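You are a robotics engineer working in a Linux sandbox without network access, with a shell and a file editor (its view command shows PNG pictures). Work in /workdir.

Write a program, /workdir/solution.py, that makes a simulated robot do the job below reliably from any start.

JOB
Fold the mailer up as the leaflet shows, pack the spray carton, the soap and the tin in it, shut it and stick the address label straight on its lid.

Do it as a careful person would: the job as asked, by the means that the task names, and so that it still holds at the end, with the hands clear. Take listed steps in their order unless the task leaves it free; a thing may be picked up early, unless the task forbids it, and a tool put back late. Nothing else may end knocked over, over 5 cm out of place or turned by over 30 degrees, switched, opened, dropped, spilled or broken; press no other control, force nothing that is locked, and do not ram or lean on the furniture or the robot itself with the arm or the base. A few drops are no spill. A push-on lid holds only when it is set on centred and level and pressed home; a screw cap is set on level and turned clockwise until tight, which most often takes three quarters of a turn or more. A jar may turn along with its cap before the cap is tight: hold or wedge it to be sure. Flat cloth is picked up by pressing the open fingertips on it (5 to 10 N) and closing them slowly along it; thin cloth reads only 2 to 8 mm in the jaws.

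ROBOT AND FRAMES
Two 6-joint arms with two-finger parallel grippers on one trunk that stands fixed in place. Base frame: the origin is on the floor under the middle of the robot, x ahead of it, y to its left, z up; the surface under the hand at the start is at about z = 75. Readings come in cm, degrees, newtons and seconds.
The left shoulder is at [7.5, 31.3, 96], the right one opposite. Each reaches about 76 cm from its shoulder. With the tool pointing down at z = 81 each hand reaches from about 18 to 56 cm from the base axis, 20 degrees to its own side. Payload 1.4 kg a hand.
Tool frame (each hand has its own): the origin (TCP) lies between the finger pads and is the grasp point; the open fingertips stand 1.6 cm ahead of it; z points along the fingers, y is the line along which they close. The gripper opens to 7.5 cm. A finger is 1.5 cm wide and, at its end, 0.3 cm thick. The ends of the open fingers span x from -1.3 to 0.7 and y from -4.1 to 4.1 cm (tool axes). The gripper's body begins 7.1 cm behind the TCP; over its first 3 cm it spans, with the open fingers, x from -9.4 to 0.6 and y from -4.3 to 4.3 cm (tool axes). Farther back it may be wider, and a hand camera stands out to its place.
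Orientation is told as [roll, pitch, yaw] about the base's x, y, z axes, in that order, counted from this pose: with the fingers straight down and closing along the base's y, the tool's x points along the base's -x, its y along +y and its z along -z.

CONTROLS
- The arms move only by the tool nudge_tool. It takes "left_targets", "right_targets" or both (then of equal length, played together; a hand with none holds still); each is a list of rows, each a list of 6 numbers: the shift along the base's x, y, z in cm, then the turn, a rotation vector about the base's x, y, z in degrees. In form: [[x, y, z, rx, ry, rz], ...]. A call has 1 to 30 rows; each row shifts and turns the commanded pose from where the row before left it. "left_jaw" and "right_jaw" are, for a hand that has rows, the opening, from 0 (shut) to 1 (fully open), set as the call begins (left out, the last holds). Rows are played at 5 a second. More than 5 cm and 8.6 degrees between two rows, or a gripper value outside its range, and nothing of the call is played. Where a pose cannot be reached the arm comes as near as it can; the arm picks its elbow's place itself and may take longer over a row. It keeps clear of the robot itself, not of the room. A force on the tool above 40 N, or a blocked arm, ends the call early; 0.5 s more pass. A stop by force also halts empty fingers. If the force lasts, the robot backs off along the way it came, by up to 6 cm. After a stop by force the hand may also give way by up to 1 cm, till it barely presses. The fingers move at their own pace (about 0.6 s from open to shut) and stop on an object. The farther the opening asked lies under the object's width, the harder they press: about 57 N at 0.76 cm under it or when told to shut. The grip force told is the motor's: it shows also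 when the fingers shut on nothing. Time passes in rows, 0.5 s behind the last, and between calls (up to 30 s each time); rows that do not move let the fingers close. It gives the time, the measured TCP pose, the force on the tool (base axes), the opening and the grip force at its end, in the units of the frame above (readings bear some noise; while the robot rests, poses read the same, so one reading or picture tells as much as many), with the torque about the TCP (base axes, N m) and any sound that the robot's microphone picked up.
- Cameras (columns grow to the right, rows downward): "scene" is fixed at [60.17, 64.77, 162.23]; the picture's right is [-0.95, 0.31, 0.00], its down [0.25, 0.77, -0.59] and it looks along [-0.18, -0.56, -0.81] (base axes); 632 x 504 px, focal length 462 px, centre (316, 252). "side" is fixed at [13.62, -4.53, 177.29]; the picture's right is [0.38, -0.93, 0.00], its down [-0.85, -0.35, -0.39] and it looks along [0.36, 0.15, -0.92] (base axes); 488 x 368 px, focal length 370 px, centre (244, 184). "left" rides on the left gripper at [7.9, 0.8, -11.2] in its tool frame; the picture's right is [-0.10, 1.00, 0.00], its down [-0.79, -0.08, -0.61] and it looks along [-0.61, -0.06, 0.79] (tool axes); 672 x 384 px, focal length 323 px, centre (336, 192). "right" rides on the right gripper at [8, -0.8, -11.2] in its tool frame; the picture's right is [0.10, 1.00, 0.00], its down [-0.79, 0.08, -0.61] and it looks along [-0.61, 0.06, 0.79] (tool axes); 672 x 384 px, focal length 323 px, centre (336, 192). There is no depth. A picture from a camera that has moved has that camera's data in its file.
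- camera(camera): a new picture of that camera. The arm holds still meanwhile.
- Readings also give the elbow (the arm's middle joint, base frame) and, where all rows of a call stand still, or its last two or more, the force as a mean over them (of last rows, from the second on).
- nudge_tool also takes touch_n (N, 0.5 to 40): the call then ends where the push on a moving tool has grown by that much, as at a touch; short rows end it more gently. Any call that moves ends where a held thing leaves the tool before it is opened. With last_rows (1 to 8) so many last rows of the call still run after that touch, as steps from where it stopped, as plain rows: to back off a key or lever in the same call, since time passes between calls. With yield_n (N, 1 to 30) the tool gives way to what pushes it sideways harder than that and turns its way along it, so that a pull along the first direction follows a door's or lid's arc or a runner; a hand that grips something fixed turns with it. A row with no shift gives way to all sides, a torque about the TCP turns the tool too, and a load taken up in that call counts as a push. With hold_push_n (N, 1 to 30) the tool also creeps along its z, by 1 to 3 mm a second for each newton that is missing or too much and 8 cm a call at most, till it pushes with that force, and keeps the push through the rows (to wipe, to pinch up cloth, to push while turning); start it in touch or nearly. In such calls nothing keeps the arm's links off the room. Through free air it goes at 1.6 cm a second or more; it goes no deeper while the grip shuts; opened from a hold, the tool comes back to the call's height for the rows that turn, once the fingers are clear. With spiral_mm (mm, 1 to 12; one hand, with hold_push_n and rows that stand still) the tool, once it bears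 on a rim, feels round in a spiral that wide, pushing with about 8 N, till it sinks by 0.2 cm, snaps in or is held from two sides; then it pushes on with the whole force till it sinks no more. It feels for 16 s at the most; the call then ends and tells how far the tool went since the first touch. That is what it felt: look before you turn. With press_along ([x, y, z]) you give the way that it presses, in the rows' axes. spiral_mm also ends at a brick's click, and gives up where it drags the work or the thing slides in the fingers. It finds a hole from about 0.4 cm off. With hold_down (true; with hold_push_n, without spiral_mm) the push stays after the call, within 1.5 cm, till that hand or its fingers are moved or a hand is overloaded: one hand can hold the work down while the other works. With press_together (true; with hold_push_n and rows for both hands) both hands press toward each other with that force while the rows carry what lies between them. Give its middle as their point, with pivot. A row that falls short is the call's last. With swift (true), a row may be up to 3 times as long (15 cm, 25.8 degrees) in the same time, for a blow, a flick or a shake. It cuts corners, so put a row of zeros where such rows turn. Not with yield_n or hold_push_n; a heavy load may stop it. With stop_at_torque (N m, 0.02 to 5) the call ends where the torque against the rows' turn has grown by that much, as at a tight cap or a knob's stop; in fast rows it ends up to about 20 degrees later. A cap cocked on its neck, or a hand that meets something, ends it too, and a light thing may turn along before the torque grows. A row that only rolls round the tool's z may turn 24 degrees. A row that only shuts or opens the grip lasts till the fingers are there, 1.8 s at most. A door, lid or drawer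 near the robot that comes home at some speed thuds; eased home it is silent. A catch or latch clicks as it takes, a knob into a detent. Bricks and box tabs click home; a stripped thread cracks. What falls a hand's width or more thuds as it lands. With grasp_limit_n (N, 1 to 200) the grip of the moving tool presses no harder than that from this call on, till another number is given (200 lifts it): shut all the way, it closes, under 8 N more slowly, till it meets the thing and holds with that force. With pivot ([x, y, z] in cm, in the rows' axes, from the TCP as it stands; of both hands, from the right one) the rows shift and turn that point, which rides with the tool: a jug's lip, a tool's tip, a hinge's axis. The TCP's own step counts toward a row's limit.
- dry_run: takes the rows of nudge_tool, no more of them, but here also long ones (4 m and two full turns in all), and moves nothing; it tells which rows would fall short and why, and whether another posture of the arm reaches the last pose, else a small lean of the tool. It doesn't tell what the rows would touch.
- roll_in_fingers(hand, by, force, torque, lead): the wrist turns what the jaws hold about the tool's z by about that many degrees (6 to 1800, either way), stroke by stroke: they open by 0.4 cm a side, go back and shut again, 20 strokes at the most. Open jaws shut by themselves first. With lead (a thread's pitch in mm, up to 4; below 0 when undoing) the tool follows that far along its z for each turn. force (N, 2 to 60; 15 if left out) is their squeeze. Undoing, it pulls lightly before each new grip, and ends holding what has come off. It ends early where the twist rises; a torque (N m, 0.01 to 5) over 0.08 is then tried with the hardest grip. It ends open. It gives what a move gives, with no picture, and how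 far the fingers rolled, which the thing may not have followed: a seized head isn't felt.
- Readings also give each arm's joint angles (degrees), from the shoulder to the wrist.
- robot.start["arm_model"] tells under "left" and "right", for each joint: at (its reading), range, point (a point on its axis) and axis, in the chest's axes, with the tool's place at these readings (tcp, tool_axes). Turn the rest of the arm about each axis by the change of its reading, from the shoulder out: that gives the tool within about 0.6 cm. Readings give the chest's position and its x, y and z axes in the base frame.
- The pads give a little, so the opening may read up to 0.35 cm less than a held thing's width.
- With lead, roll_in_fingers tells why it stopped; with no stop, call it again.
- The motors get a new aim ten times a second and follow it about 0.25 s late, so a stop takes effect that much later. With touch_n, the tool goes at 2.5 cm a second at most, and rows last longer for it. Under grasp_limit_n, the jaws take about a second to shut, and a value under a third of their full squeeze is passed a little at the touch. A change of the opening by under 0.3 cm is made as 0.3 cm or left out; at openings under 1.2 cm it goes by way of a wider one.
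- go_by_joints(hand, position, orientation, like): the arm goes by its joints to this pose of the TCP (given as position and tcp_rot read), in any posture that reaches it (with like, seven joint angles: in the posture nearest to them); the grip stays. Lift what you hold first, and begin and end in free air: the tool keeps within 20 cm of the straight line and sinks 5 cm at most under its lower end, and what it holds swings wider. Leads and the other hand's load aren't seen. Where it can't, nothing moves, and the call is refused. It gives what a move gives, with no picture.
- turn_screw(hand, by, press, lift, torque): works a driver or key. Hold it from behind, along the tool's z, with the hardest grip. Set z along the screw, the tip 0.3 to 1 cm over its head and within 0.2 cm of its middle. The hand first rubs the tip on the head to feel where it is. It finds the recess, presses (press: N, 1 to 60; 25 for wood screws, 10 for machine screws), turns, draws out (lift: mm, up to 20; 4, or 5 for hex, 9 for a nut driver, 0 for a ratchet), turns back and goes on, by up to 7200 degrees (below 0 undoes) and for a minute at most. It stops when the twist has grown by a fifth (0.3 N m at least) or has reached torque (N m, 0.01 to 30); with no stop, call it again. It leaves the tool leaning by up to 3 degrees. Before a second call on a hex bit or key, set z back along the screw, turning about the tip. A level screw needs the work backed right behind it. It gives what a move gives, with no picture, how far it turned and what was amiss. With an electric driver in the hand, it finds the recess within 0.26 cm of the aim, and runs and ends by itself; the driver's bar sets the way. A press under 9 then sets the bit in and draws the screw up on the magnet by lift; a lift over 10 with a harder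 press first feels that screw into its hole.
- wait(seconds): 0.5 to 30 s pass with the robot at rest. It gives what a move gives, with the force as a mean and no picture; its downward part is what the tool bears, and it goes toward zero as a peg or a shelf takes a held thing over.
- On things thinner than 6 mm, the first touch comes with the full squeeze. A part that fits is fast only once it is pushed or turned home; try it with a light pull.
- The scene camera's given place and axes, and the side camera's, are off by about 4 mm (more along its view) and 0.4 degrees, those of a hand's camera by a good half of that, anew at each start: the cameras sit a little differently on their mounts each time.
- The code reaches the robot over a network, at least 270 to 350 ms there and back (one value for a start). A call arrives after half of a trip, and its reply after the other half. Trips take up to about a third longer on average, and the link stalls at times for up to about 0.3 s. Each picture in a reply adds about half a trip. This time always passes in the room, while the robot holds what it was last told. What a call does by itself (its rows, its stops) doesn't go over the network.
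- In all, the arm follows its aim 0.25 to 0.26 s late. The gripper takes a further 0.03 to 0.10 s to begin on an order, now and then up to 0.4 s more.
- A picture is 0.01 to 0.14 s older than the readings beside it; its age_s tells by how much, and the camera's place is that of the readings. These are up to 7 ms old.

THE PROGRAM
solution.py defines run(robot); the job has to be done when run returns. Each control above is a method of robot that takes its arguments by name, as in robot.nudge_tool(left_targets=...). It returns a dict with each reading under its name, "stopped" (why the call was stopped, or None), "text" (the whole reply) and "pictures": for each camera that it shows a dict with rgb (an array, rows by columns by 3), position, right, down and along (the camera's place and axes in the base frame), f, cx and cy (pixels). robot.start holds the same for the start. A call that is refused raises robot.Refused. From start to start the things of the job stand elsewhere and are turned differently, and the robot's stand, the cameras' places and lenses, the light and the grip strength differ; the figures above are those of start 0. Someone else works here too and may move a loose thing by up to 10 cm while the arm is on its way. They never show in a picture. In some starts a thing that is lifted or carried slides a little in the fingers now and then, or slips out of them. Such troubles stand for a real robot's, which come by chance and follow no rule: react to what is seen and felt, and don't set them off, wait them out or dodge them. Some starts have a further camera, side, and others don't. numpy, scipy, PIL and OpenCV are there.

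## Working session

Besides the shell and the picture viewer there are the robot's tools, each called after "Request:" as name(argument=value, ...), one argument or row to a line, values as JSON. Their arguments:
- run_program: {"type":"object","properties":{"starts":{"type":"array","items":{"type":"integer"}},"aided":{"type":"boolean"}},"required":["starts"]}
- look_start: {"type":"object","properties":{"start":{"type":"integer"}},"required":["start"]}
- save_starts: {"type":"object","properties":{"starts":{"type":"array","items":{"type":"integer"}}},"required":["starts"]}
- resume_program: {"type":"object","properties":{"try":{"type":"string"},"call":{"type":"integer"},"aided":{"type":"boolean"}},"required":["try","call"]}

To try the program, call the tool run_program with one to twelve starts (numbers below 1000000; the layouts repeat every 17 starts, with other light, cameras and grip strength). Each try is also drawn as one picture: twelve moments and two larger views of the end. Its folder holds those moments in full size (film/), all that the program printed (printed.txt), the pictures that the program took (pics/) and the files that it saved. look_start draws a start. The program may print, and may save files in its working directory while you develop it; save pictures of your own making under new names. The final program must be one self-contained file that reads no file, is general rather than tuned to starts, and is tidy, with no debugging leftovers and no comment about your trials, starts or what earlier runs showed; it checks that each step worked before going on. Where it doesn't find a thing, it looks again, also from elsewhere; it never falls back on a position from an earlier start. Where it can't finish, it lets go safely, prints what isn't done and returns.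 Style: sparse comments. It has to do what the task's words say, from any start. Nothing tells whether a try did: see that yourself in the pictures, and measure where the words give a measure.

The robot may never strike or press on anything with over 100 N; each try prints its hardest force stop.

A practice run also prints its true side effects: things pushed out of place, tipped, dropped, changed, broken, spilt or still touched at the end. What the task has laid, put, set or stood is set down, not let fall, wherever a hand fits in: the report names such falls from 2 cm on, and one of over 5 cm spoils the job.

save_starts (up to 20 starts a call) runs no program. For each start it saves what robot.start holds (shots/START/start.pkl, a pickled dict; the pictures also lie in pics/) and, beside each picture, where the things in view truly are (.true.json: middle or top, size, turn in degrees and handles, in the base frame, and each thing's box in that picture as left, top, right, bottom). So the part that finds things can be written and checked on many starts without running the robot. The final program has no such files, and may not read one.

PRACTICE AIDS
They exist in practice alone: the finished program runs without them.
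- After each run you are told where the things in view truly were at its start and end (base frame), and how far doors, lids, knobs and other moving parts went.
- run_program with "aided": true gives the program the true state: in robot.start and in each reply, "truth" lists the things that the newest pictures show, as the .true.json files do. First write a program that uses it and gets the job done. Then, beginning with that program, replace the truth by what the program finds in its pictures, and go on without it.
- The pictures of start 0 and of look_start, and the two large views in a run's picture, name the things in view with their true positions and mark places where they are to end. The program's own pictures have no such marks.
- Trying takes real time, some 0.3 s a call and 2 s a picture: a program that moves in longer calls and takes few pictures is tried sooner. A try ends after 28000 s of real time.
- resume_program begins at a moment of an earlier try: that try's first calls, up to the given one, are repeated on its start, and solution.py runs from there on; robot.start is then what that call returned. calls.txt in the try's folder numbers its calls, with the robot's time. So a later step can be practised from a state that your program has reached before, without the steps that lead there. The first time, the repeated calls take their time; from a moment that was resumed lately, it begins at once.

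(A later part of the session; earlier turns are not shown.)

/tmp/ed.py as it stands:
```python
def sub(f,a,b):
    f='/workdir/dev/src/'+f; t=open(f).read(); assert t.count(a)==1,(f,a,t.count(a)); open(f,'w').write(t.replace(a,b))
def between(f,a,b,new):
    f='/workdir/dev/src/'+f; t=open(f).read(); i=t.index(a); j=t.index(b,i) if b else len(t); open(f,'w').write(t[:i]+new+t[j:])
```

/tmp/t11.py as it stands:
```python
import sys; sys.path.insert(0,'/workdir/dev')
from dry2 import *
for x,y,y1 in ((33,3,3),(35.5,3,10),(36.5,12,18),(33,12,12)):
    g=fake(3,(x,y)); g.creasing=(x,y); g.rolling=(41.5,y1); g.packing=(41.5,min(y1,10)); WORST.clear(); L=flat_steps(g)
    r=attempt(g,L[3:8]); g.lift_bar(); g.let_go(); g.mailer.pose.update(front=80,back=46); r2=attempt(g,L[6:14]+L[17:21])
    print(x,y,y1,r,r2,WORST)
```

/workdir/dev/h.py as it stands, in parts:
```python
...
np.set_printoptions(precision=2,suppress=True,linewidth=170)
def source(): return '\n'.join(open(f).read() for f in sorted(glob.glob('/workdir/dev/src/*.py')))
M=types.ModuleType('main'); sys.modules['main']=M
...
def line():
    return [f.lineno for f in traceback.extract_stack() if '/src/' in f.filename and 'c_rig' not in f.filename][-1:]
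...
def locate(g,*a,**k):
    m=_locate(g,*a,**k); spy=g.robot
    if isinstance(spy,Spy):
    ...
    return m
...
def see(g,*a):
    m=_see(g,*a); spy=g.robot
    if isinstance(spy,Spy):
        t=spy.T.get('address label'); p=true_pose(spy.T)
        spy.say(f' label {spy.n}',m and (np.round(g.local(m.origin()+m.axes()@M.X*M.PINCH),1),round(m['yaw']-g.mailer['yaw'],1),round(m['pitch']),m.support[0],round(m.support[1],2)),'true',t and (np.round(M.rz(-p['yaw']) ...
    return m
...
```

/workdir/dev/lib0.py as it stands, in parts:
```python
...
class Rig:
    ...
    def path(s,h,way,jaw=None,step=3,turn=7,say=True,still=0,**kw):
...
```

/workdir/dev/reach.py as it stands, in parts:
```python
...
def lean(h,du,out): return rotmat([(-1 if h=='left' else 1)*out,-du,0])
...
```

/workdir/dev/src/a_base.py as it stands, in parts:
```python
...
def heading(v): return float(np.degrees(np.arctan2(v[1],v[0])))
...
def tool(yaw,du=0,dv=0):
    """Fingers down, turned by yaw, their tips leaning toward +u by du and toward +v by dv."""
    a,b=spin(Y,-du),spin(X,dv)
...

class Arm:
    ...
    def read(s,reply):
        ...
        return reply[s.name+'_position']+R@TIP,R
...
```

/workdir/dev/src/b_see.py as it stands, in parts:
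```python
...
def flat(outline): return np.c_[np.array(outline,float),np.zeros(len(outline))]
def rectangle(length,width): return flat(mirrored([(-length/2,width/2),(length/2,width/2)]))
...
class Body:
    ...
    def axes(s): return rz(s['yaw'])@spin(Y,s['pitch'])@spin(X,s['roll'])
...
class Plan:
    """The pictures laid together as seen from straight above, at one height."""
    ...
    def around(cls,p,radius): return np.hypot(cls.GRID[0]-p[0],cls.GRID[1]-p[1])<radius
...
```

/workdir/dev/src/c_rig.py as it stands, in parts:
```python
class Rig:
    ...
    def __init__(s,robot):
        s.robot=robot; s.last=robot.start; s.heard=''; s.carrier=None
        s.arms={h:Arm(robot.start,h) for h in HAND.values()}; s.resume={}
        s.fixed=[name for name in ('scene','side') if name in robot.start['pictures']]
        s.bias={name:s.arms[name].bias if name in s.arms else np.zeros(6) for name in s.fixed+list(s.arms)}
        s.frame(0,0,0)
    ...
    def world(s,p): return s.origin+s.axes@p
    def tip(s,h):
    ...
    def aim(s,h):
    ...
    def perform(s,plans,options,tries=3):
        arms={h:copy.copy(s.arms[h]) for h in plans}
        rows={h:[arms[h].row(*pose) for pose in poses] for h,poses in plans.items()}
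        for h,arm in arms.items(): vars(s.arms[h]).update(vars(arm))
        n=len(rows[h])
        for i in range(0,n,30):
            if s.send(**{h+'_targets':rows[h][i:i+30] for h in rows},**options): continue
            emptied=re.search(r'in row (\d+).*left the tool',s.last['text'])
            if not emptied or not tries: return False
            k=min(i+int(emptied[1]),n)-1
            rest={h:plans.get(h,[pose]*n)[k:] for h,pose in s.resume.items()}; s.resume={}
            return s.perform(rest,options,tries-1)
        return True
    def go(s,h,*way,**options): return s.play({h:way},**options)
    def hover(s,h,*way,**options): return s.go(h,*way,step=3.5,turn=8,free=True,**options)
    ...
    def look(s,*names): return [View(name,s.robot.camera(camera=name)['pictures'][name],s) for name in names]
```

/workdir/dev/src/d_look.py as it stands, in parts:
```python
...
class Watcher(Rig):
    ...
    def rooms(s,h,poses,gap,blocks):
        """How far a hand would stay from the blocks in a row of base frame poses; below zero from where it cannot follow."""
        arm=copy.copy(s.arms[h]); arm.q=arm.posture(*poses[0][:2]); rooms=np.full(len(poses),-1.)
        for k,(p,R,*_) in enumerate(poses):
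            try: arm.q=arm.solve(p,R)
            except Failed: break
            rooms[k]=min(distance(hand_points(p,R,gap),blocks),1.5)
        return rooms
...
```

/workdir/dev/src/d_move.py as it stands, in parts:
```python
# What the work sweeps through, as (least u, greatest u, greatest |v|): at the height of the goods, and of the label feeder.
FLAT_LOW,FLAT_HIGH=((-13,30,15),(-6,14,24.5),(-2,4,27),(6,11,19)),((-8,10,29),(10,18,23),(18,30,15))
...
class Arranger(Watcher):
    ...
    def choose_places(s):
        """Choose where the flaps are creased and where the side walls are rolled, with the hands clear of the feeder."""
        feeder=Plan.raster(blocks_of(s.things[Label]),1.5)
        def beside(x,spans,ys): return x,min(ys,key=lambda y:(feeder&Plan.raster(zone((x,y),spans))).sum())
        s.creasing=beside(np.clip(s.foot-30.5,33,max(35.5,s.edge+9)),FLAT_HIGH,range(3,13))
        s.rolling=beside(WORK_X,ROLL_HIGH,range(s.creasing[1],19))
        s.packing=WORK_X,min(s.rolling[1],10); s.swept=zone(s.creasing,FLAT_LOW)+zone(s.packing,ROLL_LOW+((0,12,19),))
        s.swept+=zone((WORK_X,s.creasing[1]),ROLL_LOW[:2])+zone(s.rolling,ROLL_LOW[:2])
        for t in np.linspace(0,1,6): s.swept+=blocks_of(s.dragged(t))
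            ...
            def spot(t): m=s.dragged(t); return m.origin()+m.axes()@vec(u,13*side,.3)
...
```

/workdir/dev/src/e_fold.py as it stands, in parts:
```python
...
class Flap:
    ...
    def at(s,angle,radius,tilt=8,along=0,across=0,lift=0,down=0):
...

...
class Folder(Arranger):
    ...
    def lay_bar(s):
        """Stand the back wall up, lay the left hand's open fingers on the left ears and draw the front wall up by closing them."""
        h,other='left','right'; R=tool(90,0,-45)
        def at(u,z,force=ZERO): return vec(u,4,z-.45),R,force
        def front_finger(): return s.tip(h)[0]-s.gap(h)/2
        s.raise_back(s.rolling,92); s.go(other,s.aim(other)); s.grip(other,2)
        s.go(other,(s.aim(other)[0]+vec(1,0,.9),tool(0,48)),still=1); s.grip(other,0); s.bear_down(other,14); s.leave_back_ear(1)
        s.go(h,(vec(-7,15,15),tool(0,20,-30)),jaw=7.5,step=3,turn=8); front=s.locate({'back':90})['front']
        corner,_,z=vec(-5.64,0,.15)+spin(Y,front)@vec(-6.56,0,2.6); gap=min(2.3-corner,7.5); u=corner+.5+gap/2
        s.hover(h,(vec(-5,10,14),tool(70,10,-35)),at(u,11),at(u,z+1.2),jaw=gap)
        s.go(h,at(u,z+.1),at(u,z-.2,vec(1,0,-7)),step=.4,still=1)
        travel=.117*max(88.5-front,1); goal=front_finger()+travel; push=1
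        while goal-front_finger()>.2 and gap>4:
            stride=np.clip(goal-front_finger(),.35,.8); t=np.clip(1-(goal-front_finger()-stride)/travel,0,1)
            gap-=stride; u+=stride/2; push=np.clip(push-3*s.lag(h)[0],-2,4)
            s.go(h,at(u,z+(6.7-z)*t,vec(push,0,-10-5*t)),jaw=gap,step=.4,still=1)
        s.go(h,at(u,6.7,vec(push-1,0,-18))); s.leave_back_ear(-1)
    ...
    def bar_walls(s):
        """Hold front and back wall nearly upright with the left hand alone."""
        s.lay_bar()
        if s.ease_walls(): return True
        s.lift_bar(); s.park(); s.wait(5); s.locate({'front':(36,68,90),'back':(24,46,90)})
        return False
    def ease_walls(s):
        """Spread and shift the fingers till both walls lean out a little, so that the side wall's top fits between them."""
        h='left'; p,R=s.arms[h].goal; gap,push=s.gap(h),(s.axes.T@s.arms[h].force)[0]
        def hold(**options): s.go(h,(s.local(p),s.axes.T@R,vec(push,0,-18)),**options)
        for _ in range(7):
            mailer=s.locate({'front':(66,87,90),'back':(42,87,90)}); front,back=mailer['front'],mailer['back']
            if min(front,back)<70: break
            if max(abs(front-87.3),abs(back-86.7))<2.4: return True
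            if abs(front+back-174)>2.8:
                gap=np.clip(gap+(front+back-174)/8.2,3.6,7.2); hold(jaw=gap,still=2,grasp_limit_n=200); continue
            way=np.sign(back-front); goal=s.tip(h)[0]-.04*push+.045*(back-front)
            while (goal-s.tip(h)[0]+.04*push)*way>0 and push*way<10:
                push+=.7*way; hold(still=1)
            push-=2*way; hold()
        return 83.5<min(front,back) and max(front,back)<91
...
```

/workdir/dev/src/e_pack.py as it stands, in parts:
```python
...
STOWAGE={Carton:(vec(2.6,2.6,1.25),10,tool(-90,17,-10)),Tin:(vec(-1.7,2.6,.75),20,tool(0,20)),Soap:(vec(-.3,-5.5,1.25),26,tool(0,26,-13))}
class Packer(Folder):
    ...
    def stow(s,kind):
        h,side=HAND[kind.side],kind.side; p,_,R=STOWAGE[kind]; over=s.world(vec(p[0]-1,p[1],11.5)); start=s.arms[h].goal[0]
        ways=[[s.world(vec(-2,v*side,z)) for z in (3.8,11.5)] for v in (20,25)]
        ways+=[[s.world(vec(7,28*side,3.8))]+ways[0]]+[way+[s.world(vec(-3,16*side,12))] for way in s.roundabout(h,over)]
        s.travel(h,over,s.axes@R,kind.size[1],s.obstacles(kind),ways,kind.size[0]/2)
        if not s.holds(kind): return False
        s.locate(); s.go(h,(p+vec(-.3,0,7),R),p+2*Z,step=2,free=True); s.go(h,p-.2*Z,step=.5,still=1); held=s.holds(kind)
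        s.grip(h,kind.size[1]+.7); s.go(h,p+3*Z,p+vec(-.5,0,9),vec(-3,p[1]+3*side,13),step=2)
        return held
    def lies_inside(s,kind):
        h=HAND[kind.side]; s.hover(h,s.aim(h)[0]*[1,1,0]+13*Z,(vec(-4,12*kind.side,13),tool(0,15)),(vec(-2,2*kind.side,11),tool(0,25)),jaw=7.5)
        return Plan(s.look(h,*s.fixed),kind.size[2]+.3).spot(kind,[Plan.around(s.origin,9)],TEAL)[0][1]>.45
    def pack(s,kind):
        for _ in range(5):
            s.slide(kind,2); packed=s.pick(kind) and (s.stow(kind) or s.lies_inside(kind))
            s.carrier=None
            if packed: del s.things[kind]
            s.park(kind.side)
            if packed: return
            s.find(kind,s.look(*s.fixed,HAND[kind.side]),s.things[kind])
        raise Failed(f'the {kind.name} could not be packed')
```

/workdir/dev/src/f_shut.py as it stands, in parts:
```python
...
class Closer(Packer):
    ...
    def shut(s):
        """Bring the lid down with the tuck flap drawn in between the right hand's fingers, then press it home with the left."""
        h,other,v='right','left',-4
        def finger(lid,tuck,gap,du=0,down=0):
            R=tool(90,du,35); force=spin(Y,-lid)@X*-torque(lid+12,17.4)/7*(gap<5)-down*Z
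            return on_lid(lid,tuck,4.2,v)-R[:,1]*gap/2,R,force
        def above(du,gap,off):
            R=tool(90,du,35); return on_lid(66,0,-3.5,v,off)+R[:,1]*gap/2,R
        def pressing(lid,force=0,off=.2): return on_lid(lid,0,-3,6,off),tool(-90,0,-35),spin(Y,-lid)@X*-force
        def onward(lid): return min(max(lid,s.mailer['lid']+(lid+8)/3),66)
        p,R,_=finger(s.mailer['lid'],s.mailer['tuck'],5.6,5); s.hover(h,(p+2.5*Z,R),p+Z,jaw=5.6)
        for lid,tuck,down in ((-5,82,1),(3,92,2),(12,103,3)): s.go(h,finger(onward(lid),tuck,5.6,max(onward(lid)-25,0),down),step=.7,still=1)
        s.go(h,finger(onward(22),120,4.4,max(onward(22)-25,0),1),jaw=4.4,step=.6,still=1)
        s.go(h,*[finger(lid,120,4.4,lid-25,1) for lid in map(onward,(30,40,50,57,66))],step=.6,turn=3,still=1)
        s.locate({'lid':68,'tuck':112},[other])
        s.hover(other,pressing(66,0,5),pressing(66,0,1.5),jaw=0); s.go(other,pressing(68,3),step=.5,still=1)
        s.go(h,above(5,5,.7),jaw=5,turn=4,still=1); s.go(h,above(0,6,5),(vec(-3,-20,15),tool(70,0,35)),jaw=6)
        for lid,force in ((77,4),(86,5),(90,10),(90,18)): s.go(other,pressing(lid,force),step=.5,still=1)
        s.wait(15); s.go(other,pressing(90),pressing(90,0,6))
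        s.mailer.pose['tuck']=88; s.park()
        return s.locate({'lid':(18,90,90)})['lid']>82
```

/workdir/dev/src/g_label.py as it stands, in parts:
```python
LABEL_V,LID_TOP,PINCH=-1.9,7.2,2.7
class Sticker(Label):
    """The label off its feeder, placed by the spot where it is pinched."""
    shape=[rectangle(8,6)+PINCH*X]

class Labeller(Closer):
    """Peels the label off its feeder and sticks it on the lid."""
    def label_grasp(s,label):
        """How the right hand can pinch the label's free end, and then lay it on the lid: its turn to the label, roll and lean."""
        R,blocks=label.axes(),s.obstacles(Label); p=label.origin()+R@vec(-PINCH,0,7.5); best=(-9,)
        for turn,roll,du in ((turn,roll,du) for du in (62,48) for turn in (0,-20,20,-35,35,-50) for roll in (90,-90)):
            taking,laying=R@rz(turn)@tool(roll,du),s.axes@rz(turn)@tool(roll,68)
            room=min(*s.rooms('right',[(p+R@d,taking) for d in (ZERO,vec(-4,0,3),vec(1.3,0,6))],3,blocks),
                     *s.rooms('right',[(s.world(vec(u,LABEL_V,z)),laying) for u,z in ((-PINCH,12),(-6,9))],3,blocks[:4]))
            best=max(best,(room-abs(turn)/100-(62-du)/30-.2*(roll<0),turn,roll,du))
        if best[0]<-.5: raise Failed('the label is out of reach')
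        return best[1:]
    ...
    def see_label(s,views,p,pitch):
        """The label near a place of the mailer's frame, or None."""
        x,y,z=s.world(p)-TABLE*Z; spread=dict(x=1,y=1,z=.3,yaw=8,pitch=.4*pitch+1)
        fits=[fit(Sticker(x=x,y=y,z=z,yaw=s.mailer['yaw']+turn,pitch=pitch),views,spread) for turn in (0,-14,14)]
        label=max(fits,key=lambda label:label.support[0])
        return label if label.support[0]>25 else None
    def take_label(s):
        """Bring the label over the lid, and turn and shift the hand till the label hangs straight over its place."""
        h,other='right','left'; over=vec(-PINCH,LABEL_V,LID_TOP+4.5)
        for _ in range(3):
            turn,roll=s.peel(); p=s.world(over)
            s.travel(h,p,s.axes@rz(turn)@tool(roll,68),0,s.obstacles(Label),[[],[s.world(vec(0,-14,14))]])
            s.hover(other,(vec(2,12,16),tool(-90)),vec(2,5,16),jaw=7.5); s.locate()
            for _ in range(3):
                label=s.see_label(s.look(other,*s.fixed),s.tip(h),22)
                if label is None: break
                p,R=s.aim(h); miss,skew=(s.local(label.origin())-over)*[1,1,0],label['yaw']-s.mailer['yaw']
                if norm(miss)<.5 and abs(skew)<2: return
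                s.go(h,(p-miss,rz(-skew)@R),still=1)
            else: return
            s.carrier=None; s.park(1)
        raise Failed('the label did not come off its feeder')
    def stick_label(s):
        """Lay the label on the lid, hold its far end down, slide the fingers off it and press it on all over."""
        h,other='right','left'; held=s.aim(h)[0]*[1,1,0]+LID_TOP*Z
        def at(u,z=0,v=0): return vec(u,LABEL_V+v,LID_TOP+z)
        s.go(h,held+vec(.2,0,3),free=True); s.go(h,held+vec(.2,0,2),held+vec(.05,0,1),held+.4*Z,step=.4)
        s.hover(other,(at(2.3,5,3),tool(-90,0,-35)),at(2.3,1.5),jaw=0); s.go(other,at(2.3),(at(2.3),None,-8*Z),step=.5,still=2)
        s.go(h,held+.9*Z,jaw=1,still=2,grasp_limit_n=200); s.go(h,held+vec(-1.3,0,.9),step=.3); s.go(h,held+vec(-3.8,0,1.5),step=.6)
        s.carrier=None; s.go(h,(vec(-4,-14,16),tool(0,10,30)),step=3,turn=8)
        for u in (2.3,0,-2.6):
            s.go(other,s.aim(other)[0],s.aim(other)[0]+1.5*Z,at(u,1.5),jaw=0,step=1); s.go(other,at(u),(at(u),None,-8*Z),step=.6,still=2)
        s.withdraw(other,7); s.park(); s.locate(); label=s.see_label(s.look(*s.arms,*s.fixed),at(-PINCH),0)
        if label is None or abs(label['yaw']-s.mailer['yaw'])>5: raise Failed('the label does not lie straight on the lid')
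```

```bash
cd /workdir; rm -rf /tmp/src_111; cp -r dev/src /tmp/src_111; cat > /tmp/e1.py <<'E'
import sys; sys.path.insert(0,'/tmp')
from ed import *
sub('d_move.py',"np.clip(s.foot-30.5,33,","np.clip(s.foot-30.5,30,")
sub('c_rig.py',"s.heard=''; s.carrier=None","s.heard=''; s.carrier=s.emptied_at=None")
sub('c_rig.py',"            k=min(i+int(emptied[1]),n)-1\n","            k=min(i+int(emptied[1]),n)-1; s.emptied_at=s.tip(h)\n")
between('e_pack.py',"    def lies_inside(s,kind):","    def pack(",'''    def fell_in(s,kind):
        """Tell whether a thing that has slipped out of the fingers lies in the box."""
        h=HAND[kind.side]; area=Plan.around(s.origin,9)
        if s.emptied_at is not None and max(np.abs(s.emptied_at[:2])-(9,13))>0: return False
        for packed in set(GOODS)-set(s.things): area&=~Plan.around(s.world(STOWAGE[packed][0]),packed.size[0]/3+1)
        s.hover(h,s.aim(h)[0]*[1,1,0]+13*Z,(vec(-4,12*kind.side,13),tool(0,15)),(vec(-2,2*kind.side,11),tool(0,25)),jaw=7.5)
        return Plan(s.look(h,*s.fixed),kind.size[2]+.3).spot(kind,[area],TEAL)[0][1]>.55
''')
sub('e_pack.py',"s.lies_inside(kind)","s.fell_in(kind)")
sub('e_pack.py',"; start=s.arms[h].goal[0]\n","; s.emptied_at=None\n")
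sub('e_fold.py',"        s.lay_bar()\n","        s.lay_bar(); s.go('right',(vec(-.5,-17,14),tool(90,5,15)),vec(-.5,-13,14),jaw=0,step=3,turn=8)\n")
sub('g_label.py',"    shape=[rectangle(8,6)+PINCH*X]\n",'''    shape=[rectangle(8,6)+PINCH*X]
    def skew(s,mailer):
        """Its turn to the mailer once it is bent flat."""
        R=mailer.axes().T@s.axes()
        return heading((R[0,0]+R[1,1],R[1,0]-R[0,1]))
''')
sub('g_label.py',"pitch=.4*pitch+1)","pitch=.1*pitch+1,roll=.25*pitch+.5)")
sub('g_label.py',"s.hover(other,(vec(2,12,16),tool(-90)),vec(2,5,16),jaw=7.5); s.locate()\n            for _ in range(3):","s.hover(other,(vec(0,13,16),tool(50,5,-25)),(vec(1,3,14.5),tool(85,0,-40)),jaw=7.5); s.locate()\n            for _ in range(4):")
sub('g_label.py',"s.tip(h),22)","s.tip(h),26)")
sub('g_label.py',",label['yaw']-s.mailer['yaw']\n",",label.skew(s.mailer)\n")
sub('g_label.py',"abs(label['yaw']-s.mailer['yaw'])>5","abs(label.skew(s.mailer))>5")
sub('g_label.py',"s.hover(other,(at(2.3,5,3),tool(-90,0,-35)),at(2.3,1.5),jaw=0)","s.hover(other,at(2,8,12),(at(2,8,15),tool(0,5,-20)),(at(2.3,6,9),tool(-90,0,-35)),at(2.3,5,3),at(2.3,1.5),jaw=0)")
sub('g_label.py',"s.go(h,(vec(-4,-14,16),tool(0,10,30)),step=3,turn=8)","s.go(h,vec(-5.5,-11,11),(vec(-4,-20,16),tool(0,10,25)),step=3,turn=8)")
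E
python3 /tmp/e1.py; sed -i "s/round(m\['yaw'\]-g.mailer\['yaw'\],1),round(m\['pitch'\])/float(round(m.skew(g.mailer),1)),round(m['pitch']),round(m['roll'])/" dev/h.py; cat dev/dry2.py; cat /tmp/t8.py
```

```text
import sys; sys.path.insert(0,'/workdir/dev')
from h import *
from main import *
def fake(n,at=None,record=None):
    f=Fake(n); g=Job(f); p=true_pose(f.T); g.firm=set(); g.foot=80; g.edge=17; g.width=(-52,52); g.things={}
    for k in GOODS+(Label,):
        t=f.T[k.name]; g.things[k]=k(x=t['centre'][0],y=t['centre'][1],yaw=t['yaw']+90*(k==Label))
    g.adopt(Mailer(x=p['x'],y=p['y'],yaw=p['yaw']) if at is None else Mailer(x=at[0],y=at[1]))
    g.locate=lambda expected={},hands=None:g.adopt(g.mailer.posed({k:np.median(a) for k,a in expected.items()})) or g.mailer
    g.look=lambda *a:[]; g.find=lambda kind,*a,**k:g.things[kind]; g.pinch=lambda h,f=200:g.grip(h,0,f)>=0
    send=g.send
    def snd(**k): r=send(**k); g.heard+='click'; return r
    g.send=snd; perform=g.perform
    def perf(plans,options,*a):
        if record:
            for h,P in plans.items():
                for p,R,F in P[::2]+P[-1:]: record(g,h,p,R,F,7.5*options.get(h+'_jaw',g.gap(h)/7.5))
        return perform(plans,options,*a)
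    g.perform=perf; g.play({HAND[s]:[(g.local(vec(27,5+25*s,93)),tool(0))] for s in SIDES})
    return g
WORST={}
_solve=Arm.solve
def solve(a,p,R,tolerance=.15):
    if tolerance>1:
        q,miss=a.ik(p,R,a.q)
        if miss>.3: k=where(); WORST[k]=max(WORST.get(k,0),round(miss,1))
    return _solve(a,p,R,tolerance)
Arm.solve=solve
def where(): return [f'{f.name}:{f.lineno}' for f in traceback.extract_stack() if '/src/' in f.filename and 'c_rig' not in f.filename and 'a_base' not in f.filename][-1]
def attempt(g,L):
    for name,*a in L:
        try: getattr(g,name)(*a)
        except Failed as e: return f'{name}{a} '+[f'{f.name}:{f.lineno}' for f in traceback.extract_tb(e.__traceback__) if '/src/' in f.filename and 'c_rig' not in f.filename and 'a_base' not in f.filename and f.name!='hover'][-1]+f' {e}'
    return 'ok'
import sys; sys.path.insert(0,'/workdir/dev')
from dry2 import *
for n in map(int,sys.argv[1:] or range(17)):
    g=fake(n); g.table=np.ones((160,264),'u1'); g.table[:18]=0; g.foot=g.mailer['x']+36; g.find=lambda kind,v,guess:g.things.__setitem__(kind,guess) or guess
    g.holds=lambda k:True; t0=time.time(); L=flat_steps(g); WORST.clear(); g.see_label=lambda v,p,pitch:Sticker(**dict(zip('xyz',g.world(p)-TABLE*Z)))
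    worst={}; per=g.perform; g.stage='clear'; g.skip=[Mailer,*GOODS]
    def perf(plans,options,*a):
        for h,P in plans.items():
            free=any(f.name in('travel','park') for f in traceback.extract_stack())
            for p,R,F in P:
                pts=hand_points(p,R,min(g.gap(h),4)); d=distance(pts,g.obstacles(*g.skip) if free else g.obstacles()[:4]); worst[g.stage]=min(worst.get(g.stage,9),round(d,1))
        return per(plans,options,*a)
    g.perform=perf
    r=attempt(g,L[1:3]); g.adopt(g.mailer.posed(dict(x=g.packing[0],y=g.packing[1],yaw=0,front=90,back=90,**{})));g.mailer.pose.update({(k,s):90 for k in('outer','top','inner','front ear','back ear') for s in SIDES})
    for st in L[14:]:
        g.stage=st[0][:5]+getattr(st[-1],'name',getattr(st[-1],'__name__',''))[:4]; g.skip=[st[1]] if st[0]=='pack' else [Label]*(st[0]=='stick_label')
        if r=='ok': r=attempt(g,[st])
    print(n,r,{k:float(v) for k,v in worst.items() if v<.8},WORST,round(time.time()-t0),flush=True)
```

```bash
cd /workdir; python3 - <<'E'
import sys; sys.path.insert(0,'/tmp')
from ed import *
sub('c_rig.py',"s.emptied_at=s.tip(h)\n","s.emptied_at=s.carrier and s.tip(s.carrier)\n")
E
sed -i 's/((33,3,3),/((30,8,16),(33,3,3),/' /tmp/t11.py; (python3 /tmp/t11.py &  python3 /tmp/t8.py 5 11 12 13; wait)
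```

```text
5 ok {'take_': 0.0, 'stick': 0.0} {} 18
30 8 16 ok ok {'fold_front_ear:88': 0.3}
33 3 3 ok ok {}
35.5 3 10 ok ok {}
36.5 12 18 ok ok {'let_go:99': 1.3, 'fold_front_ear:88': 1.2, 'take_back_ears:118': 0.9, 'stroke:128': 0.9}
33 12 12 ok ok {}
11 ok {'clear': 0.4, 'packsoap': 0.7, 'take_': 0.0, 'stick': 0.0} {} 22
12 ok {'take_': 0.0, 'stick': 0.0} {} 18
13 ok {'stick': 0.0} {} 17
```

```bash
cd /workdir; sed 's/worst\[g.stage\]=min(worst.get(g.stage,9),round(d,1))/k=g.stage+where()+str(int(np.argmin([distance(pts,[b]) for b in g.obstacles()[:4]]))) if d<.8 else 0; worst[k]=min(worst.get(k,9),round(d,1))/' /tmp/t8.py > /tmp/t8b.py; (python3 /tmp/t8b.py 13 5 &  python3 /tmp/t8b.py 11 12 ; wait); grep -n "" dev/src/g_label.py | sed -n '22,72p' | cut -c1-200
```

```text
13 ok {'stickstick_label:641': 0.0, 'stickstick_label:661': 0.0, 'stickstick_label:671': 0.0} {} 14
11 ok {'clearslide:651': 0.4, 'packsoappick:211': 0.7, 'take_travel:1333': 0.7, 'take_peel:351': 0.0, 'stickstick_label:641': 0.6, 'stickstick_label:661': 0.0, 'stickstick_label:671': 0.1} {} 17
5 ok {'take_travel:1333': 0.0, 'take_peel:351': 0.0, 'take_peel:361': 0.0, 'stickstick_label:641': 0.2, 'stickstick_label:661': 0.0, 'stickstick_label:671': 0.0} {} 14
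12 ok {'take_travel:1333': 0.0, 'take_peel:351': 0.0, 'take_peel:361': 0.0, 'stickstick_label:641': 0.2, 'stickstick_label:661': 0.0, 'stickstick_label:671': 0.0} {} 14
22:        return best[1:]
23:    def peel(s):
24:        """Pinch the label's free end and lift it off the feeder; tell the hand's turn to it, and its roll."""
25:        h='right'; s.hover(h,s.aim(h)[0]*[1,1,0]+16*Z)
26:        for _ in range(4):
27:            label=s.things[Label]; p=label.origin()+label.axes()@vec(-5,0,15); p[0]=max(p[0],29)
28:            s.travel(h,p,reaching(-1,p,label['yaw'],15),7.5,s.obstacles(),s.roundabout(h,p),jaw=7.5)
29:            label=s.find(Label,s.look(h),label); turn,roll,du=s.label_grasp(label)
30:            R=label.axes()@rz(turn)@tool(roll,du); p=label.origin()+label.axes()@vec(-4-PINCH,0,10.5)
31:            s.travel(h,p,R,3,s.obstacles(),[[],[p+4*Z],[p+vec(3,0,7)]],jaw=3)
32:            was,label=label,s.find(Label,s.look(h),label)
33:            if norm(label.origin()-was.origin())<1.5: break
34:        s.frame(label['x'],label['y'],label['yaw'])
35:        s.hover(h,(vec(-2.5-PINCH,0,7.5),rz(turn)@tool(roll,du))); s.go(h,vec(-PINCH,0,7.5),step=1,free=True); s.grip(h,0,20)
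36:        s.go(h,vec(.4-PINCH,0,9.5),step=.5); s.go(h,vec(1.3-PINCH,0,12),vec(1.3-PINCH,0,13.5),step=.7); s.adopt(s.mailer); s.carrier=h
37:        return turn,roll
38:    def see_label(s,views,p,pitch):
39:        """The label near a place of the mailer's frame, or None."""
40:        x,y,z=s.world(p)-TABLE*Z; spread=dict(x=1,y=1,z=.3,yaw=8,pitch=.1*pitch+1,roll=.25*pitch+.5)
41:        fits=[fit(Sticker(x=x,y=y,z=z,yaw=s.mailer['yaw']+turn,pitch=pitch),views,spread) for turn in (0,-14,14)]
42:        label=max(fits,key=lambda label:label.support[0])
43:        return label if label.support[0]>25 else None
44:    def take_label(s):
45:        """Bring the label over the lid, and turn and shift the hand till the label hangs straight over its place."""
46:        h,other='right','left'; over=vec(-PINCH,LABEL_V,LID_TOP+4.5)
47:        for _ in range(3):
48:            turn,roll=s.peel(); p=s.world(over)
49:            s.travel(h,p,s.axes@rz(turn)@tool(roll,68),0,s.obstacles(Label),[[],[s.world(vec(0,-14,14))]])
50:            s.hover(other,(vec(0,13,16),tool(50,5,-25)),(vec(1,3,14.5),tool(85,0,-40)),jaw=7.5); s.locate()
51:            for _ in range(4):
52:                label=s.see_label(s.look(other,*s.fixed),s.tip(h),26)
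53:                if label is None: break
54:                p,R=s.aim(h); miss,skew=(s.local(label.origin())-over)*[1,1,0],label.skew(s.mailer)
55:                if norm(miss)<.5 and abs(skew)<2: return
56:                s.go(h,(p-miss,rz(-skew)@R),still=1)
57:            else: return
58:            s.carrier=None; s.park(1)
59:        raise Failed('the label did not come off its feeder')
60:    def stick_label(s):
61:        """Lay the label on the lid, hold its far end down, slide the fingers off it and press it on all over."""
62:        h,other='right','left'; held=s.aim(h)[0]*[1,1,0]+LID_TOP*Z
63:        def at(u,z=0,v=0): return vec(u,LABEL_V+v,LID_TOP+z)
64:        s.go(h,held+vec(.2,0,3),free=True); s.go(h,held+vec(.2,0,2),held+vec(.05,0,1),held+.4*Z,step=.4)
65:        s.hover(other,at(2,8,12),(at(2,8,15),tool(0,5,-20)),(at(2.3,6,9),tool(-90,0,-35)),at(2.3,5,3),at(2.3,1.5),jaw=0); s.go(other,at(2.3),(at(2.3),None,-8*Z),step=.5,still=2)
66:        s.go(h,held+.9*Z,jaw=1,still=2,grasp_limit_n=200); s.go(h,held+vec(-1.3,0,.9),step=.3); s.go(h,held+vec(-3.8,0,1.5),step=.6)
67:        s.carrier=None; s.go(h,vec(-5.5,-11,11),(vec(-4,-20,16),tool(0,10,25)),step=3,turn=8)
68:        for u in (2.3,0,-2.6):
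69:            s.go(other,s.aim(other)[0],s.aim(other)[0]+1.5*Z,at(u,1.5),jaw=0,step=1); s.go(other,at(u),(at(u),None,-8*Z),step=.6,still=2)
70:        s.withdraw(other,7); s.park(); s.locate(); label=s.see_label(s.look(*s.arms,*s.fixed),at(-PINCH),0)
71:        if label is None or abs(label.skew(s.mailer))>5: raise Failed('the label does not lie straight on the lid')
```

```bash
cd /workdir; cat > dev/build.py <<'E'
"""Formats dev/src into one file: build.py [target]"""
import ast,glob,io,sys,tokenize,re
WIDTH=120
src='\n'.join(open(f).read() for f in sorted(glob.glob('/workdir/dev/src/*.py')))
tree=ast.parse(src); lines=src.split('\n')
RENAME={'s':'self','h':'hand'}
for n in ast.walk(tree):
    if isinstance(n,ast.Name): assert n.id not in RENAME.values(),(n.id,n.lineno); n.id=RENAME.get(n.id,n.id)
    if isinstance(n,ast.arg): assert n.arg not in RENAME.values(); n.arg=RENAME.get(n.arg,n.arg)
P=ast._Precedence
class U(ast._Unparser):
    def bare(s,*nodes): s.set_precedence(P.TUPLE,*[n for n in nodes if isinstance(n,ast.Tuple) and len(n.elts)>1])
    def visit_Assign(s,n): s.bare(n.value); super().visit_Assign(n)
    def visit_Return(s,n): s.bare(n.value); super().visit_Return(n)
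    def visit_For(s,n): super().visit_For(n)
    def visit_Call(s,n):
        if len(n.args)==1 and not n.keywords and isinstance(n.args[0],ast.GeneratorExp):
            s.set_precedence(P.ATOM,n.func); s.traverse(n.func); s.traverse(n.args[0])
        else: super().visit_Call(n)
    def visit_BoolOp(s,n):
        prec=s.boolop_precedence[s.boolops[n.op.__class__.__name__]]
        def one(v): s.set_precedence(prec.next(),v); s.traverse(v)
        with s.require_parens(prec,n): s.interleave(lambda:s.write(f' {s.boolops[n.op.__class__.__name__]} '),one,n.values)
    def visit_UnaryOp(s,n):
        super().visit_UnaryOp(n)
def scan(t):
    """depth of each character (brackets count as outside), None inside strings"""
    d=0; out=[]; q=None
    for c in t:
        if q: out.append(None); q=None if c==q else q; continue
        if c in '\'"': q=c; out.append(None); continue
        if c in ')]}': d-=1
        out.append(d)
        if c in '([{': d+=1
    return out
def cuts(t):
    D=scan(t)
    def at(pattern,end=False): return [m.end() if end else m.start() for m in re.finditer(pattern,t) if D[m.start()]==0]
    if at(' for '): yield at(' for ')+[i for i in at(' if ') if i>at(' for ')[0]]; return
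    commas=at(', ',True)
    for m in re.finditer('lambda [^:]*:',t): commas=[c for c in commas if not m.start()<c<m.end()]
    if commas: yield commas
    for p in (' if | else ',' or ',' and ',' [<>]=? ',r' [|] ',' & ',r' [-+] ',r' [*/@] '):
        if at(p): yield at(p)
def groups(t):
    D=scan(t); G=[]
    for i,c in enumerate(t):
        if D[i]==0 and c in '([{': a=i
        if D[i]==0 and c in ')]}': G.append((a,i))
    return G
def aligned(t,col,tail,inside):
    """lines for t starting at column col; None if it will not fit"""
    if col+len(t)+tail<=WIDTH: return [t]
    if inside:
        for c in cuts(t):
            parts=[t[a:b].strip() for a,b in zip([0]+c,c+[len(t)])]; out=[]; shut=True
            for k,part in enumerate(parts):
                last=tail*(k==len(parts)-1)
                if not shut and col+len(out[-1].lstrip())+1+len(part)+last<=WIDTH: out[-1]+=' '+part; continue
                L=aligned(part,col,last,True)
                if L is None: return None
                out+=[' '*col*bool(out)+L[0]]+L[1:]; shut=len(L)>1
            return out
    best=None
    for a,b in groups(t):
        if col+a+1>WIDTH-24 or b-a<12: continue
        L=aligned(t[a+1:b],col+a+1,len(t)-b+tail,True)
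        if L and (best is None or len(L)<len(best)): best=[t[:a+1]+L[0]]+L[1:]; best[-1]+=t[b:]
    return best
def wrapped(line):
    if len(line)<=WIDTH: return [line]
    pad=len(line)-len(line.lstrip()); t=line.strip(); options=[]
    def finish(L): return [' '*pad+L[0]]+L[1:]
    if L:=aligned(t,pad,0,False): options.append((len(L)+max(len(l)-len(l.lstrip()) for l in L)/45,finish(L)))
    m=re.match(r'(return |(?:el)?if |while |[^=]*? [-+|&*/]?= )(.*?)(:?)$',t)
    if m and list(cuts(m[2])) and (L:=aligned(f'{m[1]}({m[2]}){m[3]}',pad,0,False)):
        if m[3] and len(L[1])-len(L[1].lstrip())==pad+4: L=L[:1]+['    '+l for l in L[1:]]
        options.append((len(L)+max(len(l)-len(l.lstrip()) for l in L)/45+.05,finish(L)))
    extra=8 if t.endswith(':') else 4
    for a,b in groups(t):
        if pad+a<WIDTH and (L:=aligned(t[a+1:b],pad+extra,len(t)-b,True)):
            L=[' '*pad+t[:a+1],' '*(pad+extra)+L[0]]+L[1:]; L[-1]+=t[b:]; options.append((len(L)+.3,L))
    if not options: print('too long:',t[:80]); return [line]
    return min(options,key=lambda o:o[0])[1]
out=[]; before=None
for k,n in enumerate(tree.body):
    if k==0: out.append('"""'+n.value.value+'"""'); before=n; continue
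    big=(ast.FunctionDef,ast.ClassDef); comments=[]; i=n.lineno-2
    while lines[i].startswith('#'): comments.insert(0,lines[i]); i-=1
    if isinstance(n,big) or isinstance(before,big): out+=['','']
    elif not lines[i].strip() and n.lineno!=before.lineno: out.append('')
    out+=comments; text=U().visit(ast.Module([n],[])).split('\n'); doc=False; nested=[]
    for l in text:
        pad=len(l)-len(l.lstrip()); quotes=l.count('"""')
        if doc or quotes:
            out.append(l); doc^=quotes==1
            if len(l)>WIDTH: print('long doc:',l.strip()[:70],len(l))
            continue
        if not l.strip():
            if out[-1].strip() and not out[-1].endswith(':'): out.append('')
            continue
        if nested and pad<=nested[-1]:
            while nested and pad<=nested[-1]: nested.pop()
            if out[-1].strip(): out.append('')
        if l.lstrip().startswith('def '): nested.append(pad)
        out+=wrapped(l)
    before=n
text='\n'.join(out)+'\n'
assert ast.dump(ast.parse(text))==ast.dump(tree)
for l in lines:
    if '#' in l and (not l.startswith('#') or len(l)>WIDTH): print('comment:',l[:80])
open(sys.argv[1] if len(sys.argv)>1 else '/tmp/built.py','w').write(text); print(len(out),'lines')
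E
python3 dev/build.py && sed -n '1,60p;1180,1330p' /tmp/built.py
```

```text
long doc: """How far a hand would stay from the blocks in a row of base frame po 125
long doc: """Choose where the flaps are creased and where the side walls are rol 121
long doc: """Stand the back wall up, lay the left hand's open fingers on the lef 131
long doc: """Spread and shift the fingers till both walls lean out a little, so  124
long doc: """Bring the lid down with the tuck flap drawn in between the right ha 128
long doc: """How the right hand can pinch the label's free end, and then lay it  130Traceback (most recent call last):
  File "/workdir/dev/build.py", line 109, in <module>
    assert ast.dump(ast.parse(text))==ast.dump(tree)
           ^^^^^^^^^^^^^^^^^^^^^^^^^^^^^^^^^^^^^^^^^
AssertionError
```

```bash
cd /workdir; python3 - <<'E'
import re
t=open('dev/build.py').read()
t=t.replace("assert ast.dump(ast.parse(text))==ast.dump(tree)","""for a,b in zip(ast.parse(text).body,tree.body):
    a,b=ast.dump(a),ast.dump(b)
    if a!=b: i=next(i for i in range(len(a)) if a[i]!=b[i]); raise SystemExit(f'differs: {a[i-200:i+100]}\\n{b[i-200:i+100]}')""")
open('dev/build.py','w').write(t)
E
python3 dev/build.py | grep -v "long doc"
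```

```text
differs: pe', ctx=Load()), args=[Name(id='thing', ctx=Load())])]), Compare(left=Name(id='kind', ctx=Load()), ops=[In()], comparators=[Attribute(value=Name(id='self', ctx=Load()), attr='things', ctx=Load())])]), BoolOp(op=And(), values=[Compare(left=Name(id='kind', ctx=Load()), ops=[IsNot()], comparators=[Cal
pe', ctx=Load()), args=[Name(id='thing', ctx=Load())])]), Compare(left=Name(id='kind', ctx=Load()), ops=[In()], comparators=[Attribute(value=Name(id='self', ctx=Load()), attr='things', ctx=Load())])])], is_async=0), comprehension(target=Name(id='b', ctx=Store()), iter=Call(func=Name(id='blocks_of', 
```

```bash
cd /workdir; sed -i "s/yield at(' for ')+\[i for i in at(' if ') if i>at(' for ')\[0\]\]; return/yield sorted(at(' for ')+[i for i in at(' if ') if i>at(' for ')[0]]); return/" dev/build.py; python3 - <<'E'
import sys; sys.path.insert(0,'/tmp')
from ed import *
sub('d_look.py',"How far a hand would stay from the blocks in a row of base frame poses; below zero from where it cannot follow.","A hand's distance from the blocks in a row of base frame poses; below zero where it cannot follow.")
sub('d_move.py',"Choose where the flaps are creased and where the side walls are rolled, with the hands clear of the feeder.","Choose places for creasing and for rolling the side walls that keep the hands clear of the feeder.")
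sub('e_fold.py',"Stand the back wall up, lay the left hand's open fingers on the left ears and draw the front wall up by closing them.","Stand the back wall up, lay the open left fingers on the ears and close them to draw the front wall up.")
sub('e_fold.py',"Spread and shift the fingers till both walls lean out a little, so that the side wall's top fits between them.","Spread and shift the fingers till both walls lean out just enough for the side wall's top.")
sub('f_shut.py',"Bring the lid down with the tuck flap drawn in between the right hand's fingers, then press it home with the left.","Lower the lid with the tuck flap drawn in by the right hand, then press it home with the left.")
sub('g_label.py',"How the right hand can pinch the label's free end, and then lay it on the lid: its turn to the label, roll and lean.","The turn, roll and lean with which the right hand can both pinch the label and lay it on the lid.")
E
python3 dev/build.py && sed -n '1,50p;1180,1330p' /tmp/built.py
```

```text
comment: # What the work sweeps through, as (least u, greatest u, greatest |v|): at the h
2078 lines
"""Fold a mailer, pack three things in it, shut it and stick the address label on.

Lengths are in cm, angles in degrees, forces in N. Moves are given in the mailer's frame:
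u away from the robot, v to the left, z up from the table. A side is 1 (left) or -1 (right).
"""
import contextlib
import copy
import re
import cv2
import numpy as np
from scipy.spatial.transform import Rotation

TABLE = 75.0
X, Y, Z = np.eye(3)
ZERO = np.zeros(3)
SIDES = 1, -1
HAND = {1: 'left', -1: 'right'}
DOWN = np.diag([-1.0, 1, -1])
TIP = np.array([0.1, 0, 1.6])
JOINTS = [0, 1, 3, 4, 5, 6]
STIFFNESS = np.array([75, 80, 80, 13, 10.5, 10])
PLAY = np.array([0.22, 0.03, 0.08, 0.05, 0.05, 0])


class Failed(Exception):
    """A step did not work."""


def vec(*a):
    return np.array(a, float)


def norm(v):
    return float(np.linalg.norm(v))


def unit(v):
    return np.asarray(v, float) / (norm(v) + 1e-09)


def sind(a):
    return np.sin(np.radians(a))


def cosd(a):
    return np.cos(np.radians(a))


def heading(v):
    return float(np.degrees(np.arctan2(v[1], v[0])))
            return vec(*at[:2], kind.size[2]), reaching(
                kind.side, at, heading(at - vec(6, 30 * kind.side, 0)) + turn, 4 * (at[0] > 27))

        def contact(thing):
            """Where to press on a thing, and the hand's turn that leaves it room."""
            at = thing.origin() + X * np.clip(24 - thing['x'], 0, 1.2)
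            blocks = self.obstacles(kind)

            def room(turn):
                p, R = on_top(at, turn)
                return self.rooms(
                    hand, [(self.world(p + z * Z), R) for z in (0, 5, 10)], 2, blocks).min() - abs(turn) / 200

            return at, max((0, 45, -45, 75, -75), key=room)

        for _ in range(3):
            if self.berth(self.things[kind], slack) is None:
                break
            thing = self.approach(kind, lambda thing: on_top(*contact(thing)), 2)
            goal = self.berth(thing, slack)
            slack = max(slack, 0.5)
            if goal is None:
                break
            at, turn = contact(thing)
            shift = goal - thing.origin()
            p, R = on_top(at, turn)
            push = 3 * unit(shift) - 6 * Z
            self.go(hand, (p + 1.2 * Z, R), p, (p, R, -6 * Z), step=0.8)
            self.go(
                hand, *[(*on_top(at + shift * t, turn), push) for t in (0.25, 0.5, 0.75, 1)], step=1, turn=3, still=1)
            self.go(hand, self.aim(hand), self.aim(hand)[0] + 6 * Z)
            self.find(kind, self.look(hand), thing.posed(dict(x=goal[0], y=goal[1])))
        self.go(hand, self.aim(hand)[0] * [1, 1, 0] + max(self.aim(hand)[0][2], 13) * Z)
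        self.adopt(self.mailer)

    def clear_table(self):
        self.choose_places()
        for _ in range(2):
            for kind in GOODS:
                if self.berth(self.things[kind], 0.5) is not None:
                    self.slide(kind)

    def drag(self):
        """Slide the flat mailer under two fingertips."""

        def at(side, t, push=0):
            def spot(t):
                m = self.dragged(t)
                return m.origin() + m.axes() @ vec(u, 13 * side, 0.3)

            return self.local(spot(t)), self.axes.T @ reaching(
                side, spot(t), 0, 3), push * (0.55 * self.axes.T @ unit(spot(t) - spot(t - 0.01)) - Z)

        for attempt in range(7):
            u = 8.5 if self.mailer['x'] - 13 * abs(sind(self.mailer['yaw'])) < 30 else 0
            self.play({HAND[side]: [(at(side, 0)[0] + z * Z, at(side, 0)[1]) for z in (12, 6)] for side in SIDES},
                      jaw=0, step=3.5, turn=8, free=True)
            was = self.origin
            self.locate()
            if norm(self.origin - was) > 1.5:
                continue
            if norm(self.origin[:2] - self.creasing) < 1.2 + 0.2 * attempt and abs(
                    self.mailer['yaw']) < 3 + 0.5 * attempt:
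                return self.park()
            self.play(
                {HAND[side]: [at(side, 0)[0] + 1.3 * Z, at(side, 0), (*at(side, 0)[:2], -8 * Z)] for side in SIDES},
                step=0.9)
            self.play({HAND[side]: [at(side, t, 8) for t in np.linspace(0, 1, 9)[1:]] for side in SIDES}, step=1,
                      turn=3, still=1)
            self.play({HAND[side]: [at(side, 1), at(side, 1)[0] + 4 * Z] for side in SIDES})
            self.adopt(self.dragged(1))
        raise Failed('the mailer would not slide')


def torque(angle, length):
    """What it takes to bend a fresh crease, in N cm."""
    return 0.03 * length * min(angle, 13 + 0.43 * (angle - 13))


class Flap:
    """Poses for raising a flat panel with the outer finger, which pushes on its cut edge and then on its underside."""
    GAP = 5

    def __init__(self, u, v, depth):
        self.side, self.hinge, self.depth = int(np.sign(v)), vec(u, v, 0.15), depth

    def at(self, angle, radius, tilt=8, along=0, across=0, lift=0, down=0):
        out = self.side * Y
        Q, T = spin(self.side * X, angle), spin(self.side * X, -tilt)
        return self.hinge + Q @ (out * radius + (lift - 0.15) * Z) - T @ out * self.GAP / 2, T @ tool(
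            0, 6), Q @ (across * Z - along * out) - down * Z


def on_front(side, inward, v, radius=4.3, push=(0, 0), out=30):
    """A pose with the jaws across the front wall while that leans out a little."""
    return vec(-5.64, side * v, 0.15) + spin(
        Y, -11) @ vec(inward, 0, radius), tool(-90 * side, 11, -out * side), vec(push[0], push[1] * side, 0)


def on_back_ear(side, wall, du, down=0, back=0):
    R = tool(0, du)
    return vec(5.64, 9.4 * side, 0.15) + spin(Y, -wall) @ vec(4.4, 0, 3.2) - R[:, 2] * back, R, -down * Z


def on_back_ears(*way):
    return {hand: [on_back_ear(side, *point) for point in way] for side, hand in HAND.items()}


def on_inner_wall(outer, top, inner, along):
    """The v and z of a point on the outer face of the inner side wall."""

    def way(angle):
        return vec(cosd(angle), sind(angle))

    return vec(9.83, 0.15) + 6.9 * way(
        outer) + 0.68 * way(outer + top) + along * way(outer + top + inner) + 0.2 * way(outer + top + inner - 90)


def astride(side, z, down=0, out=0):
    return vec(3, 9.5 * side, z), tool(0, 45), vec(0, out * side, -down)


class Folder(Arranger):
    """Makes the open box out of the flat mailer."""

    def pick_edge(self, flap):
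        """Catch a flat panel's cut edge on a fingertip, by friction."""
        hand, r = HAND[flap.side], flap.depth
        for _ in range(4):
            self.hover(hand, flap.at(0, r + 1.1, lift=8), jaw=flap.GAP)
            self.locate(hands=[hand])
            self.hover(hand, flap.at(0, r + 1.1, lift=3), flap.at(0, r + 1.1, lift=1.2))
            self.go(hand, flap.at(0, r + 1.1, down=4), flap.at(0, r - 0.2, along=3.5, down=4),
                    flap.at(0, r, along=8.5, down=4), step=0.5, still=1)
            self.go(hand, flap.at(0, r, along=8.5, down=2), flap.at(0, r, along=8.5),
                    flap.at(8, r, along=8.5, across=1), step=0.2)
            if self.lag(hand)[1] * flap.side > -2.2:
                return
            self.go(hand, flap.at(0, r, lift=2.5))

    def raise_flaps(self, side):
        """Bend up the end of a side panel, so that a finger fits under it later, and fold the back ear."""
        hand, other = HAND[side], HAND[-side]
        inner, top, ear = ('inner', side), ('top', side), ('back ear', side)

        def raised():
            return self.mailer[inner] + self.mailer[top] > 12

        for _ in range(4):
            if raised() and self.mailer[ear] > 72:
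                return
```

```bash
cd /workdir; python3 - <<'E'
t=open('dev/build.py').read()
t=t.replace("/45+.05,finish(L)))","/45-1.6,finish(L)))")
open('dev/build.py','w').write(t)
import sys; sys.path.insert(0,'/tmp')
from ed import *
sub('d_move.py',"# What the work sweeps through, as (least u, greatest u, greatest |v|): at the height of the goods, and of the label feeder.","# What the work sweeps through, as (least u, greatest u, greatest |v|), at the height of the goods and of the feeder.")
E
python3 dev/build.py; cat solution.py
```

```text
2081 lines
import sys; sys.path.insert(0,'/workdir/dev'); import h
def run(robot): h.drive(robot)
```

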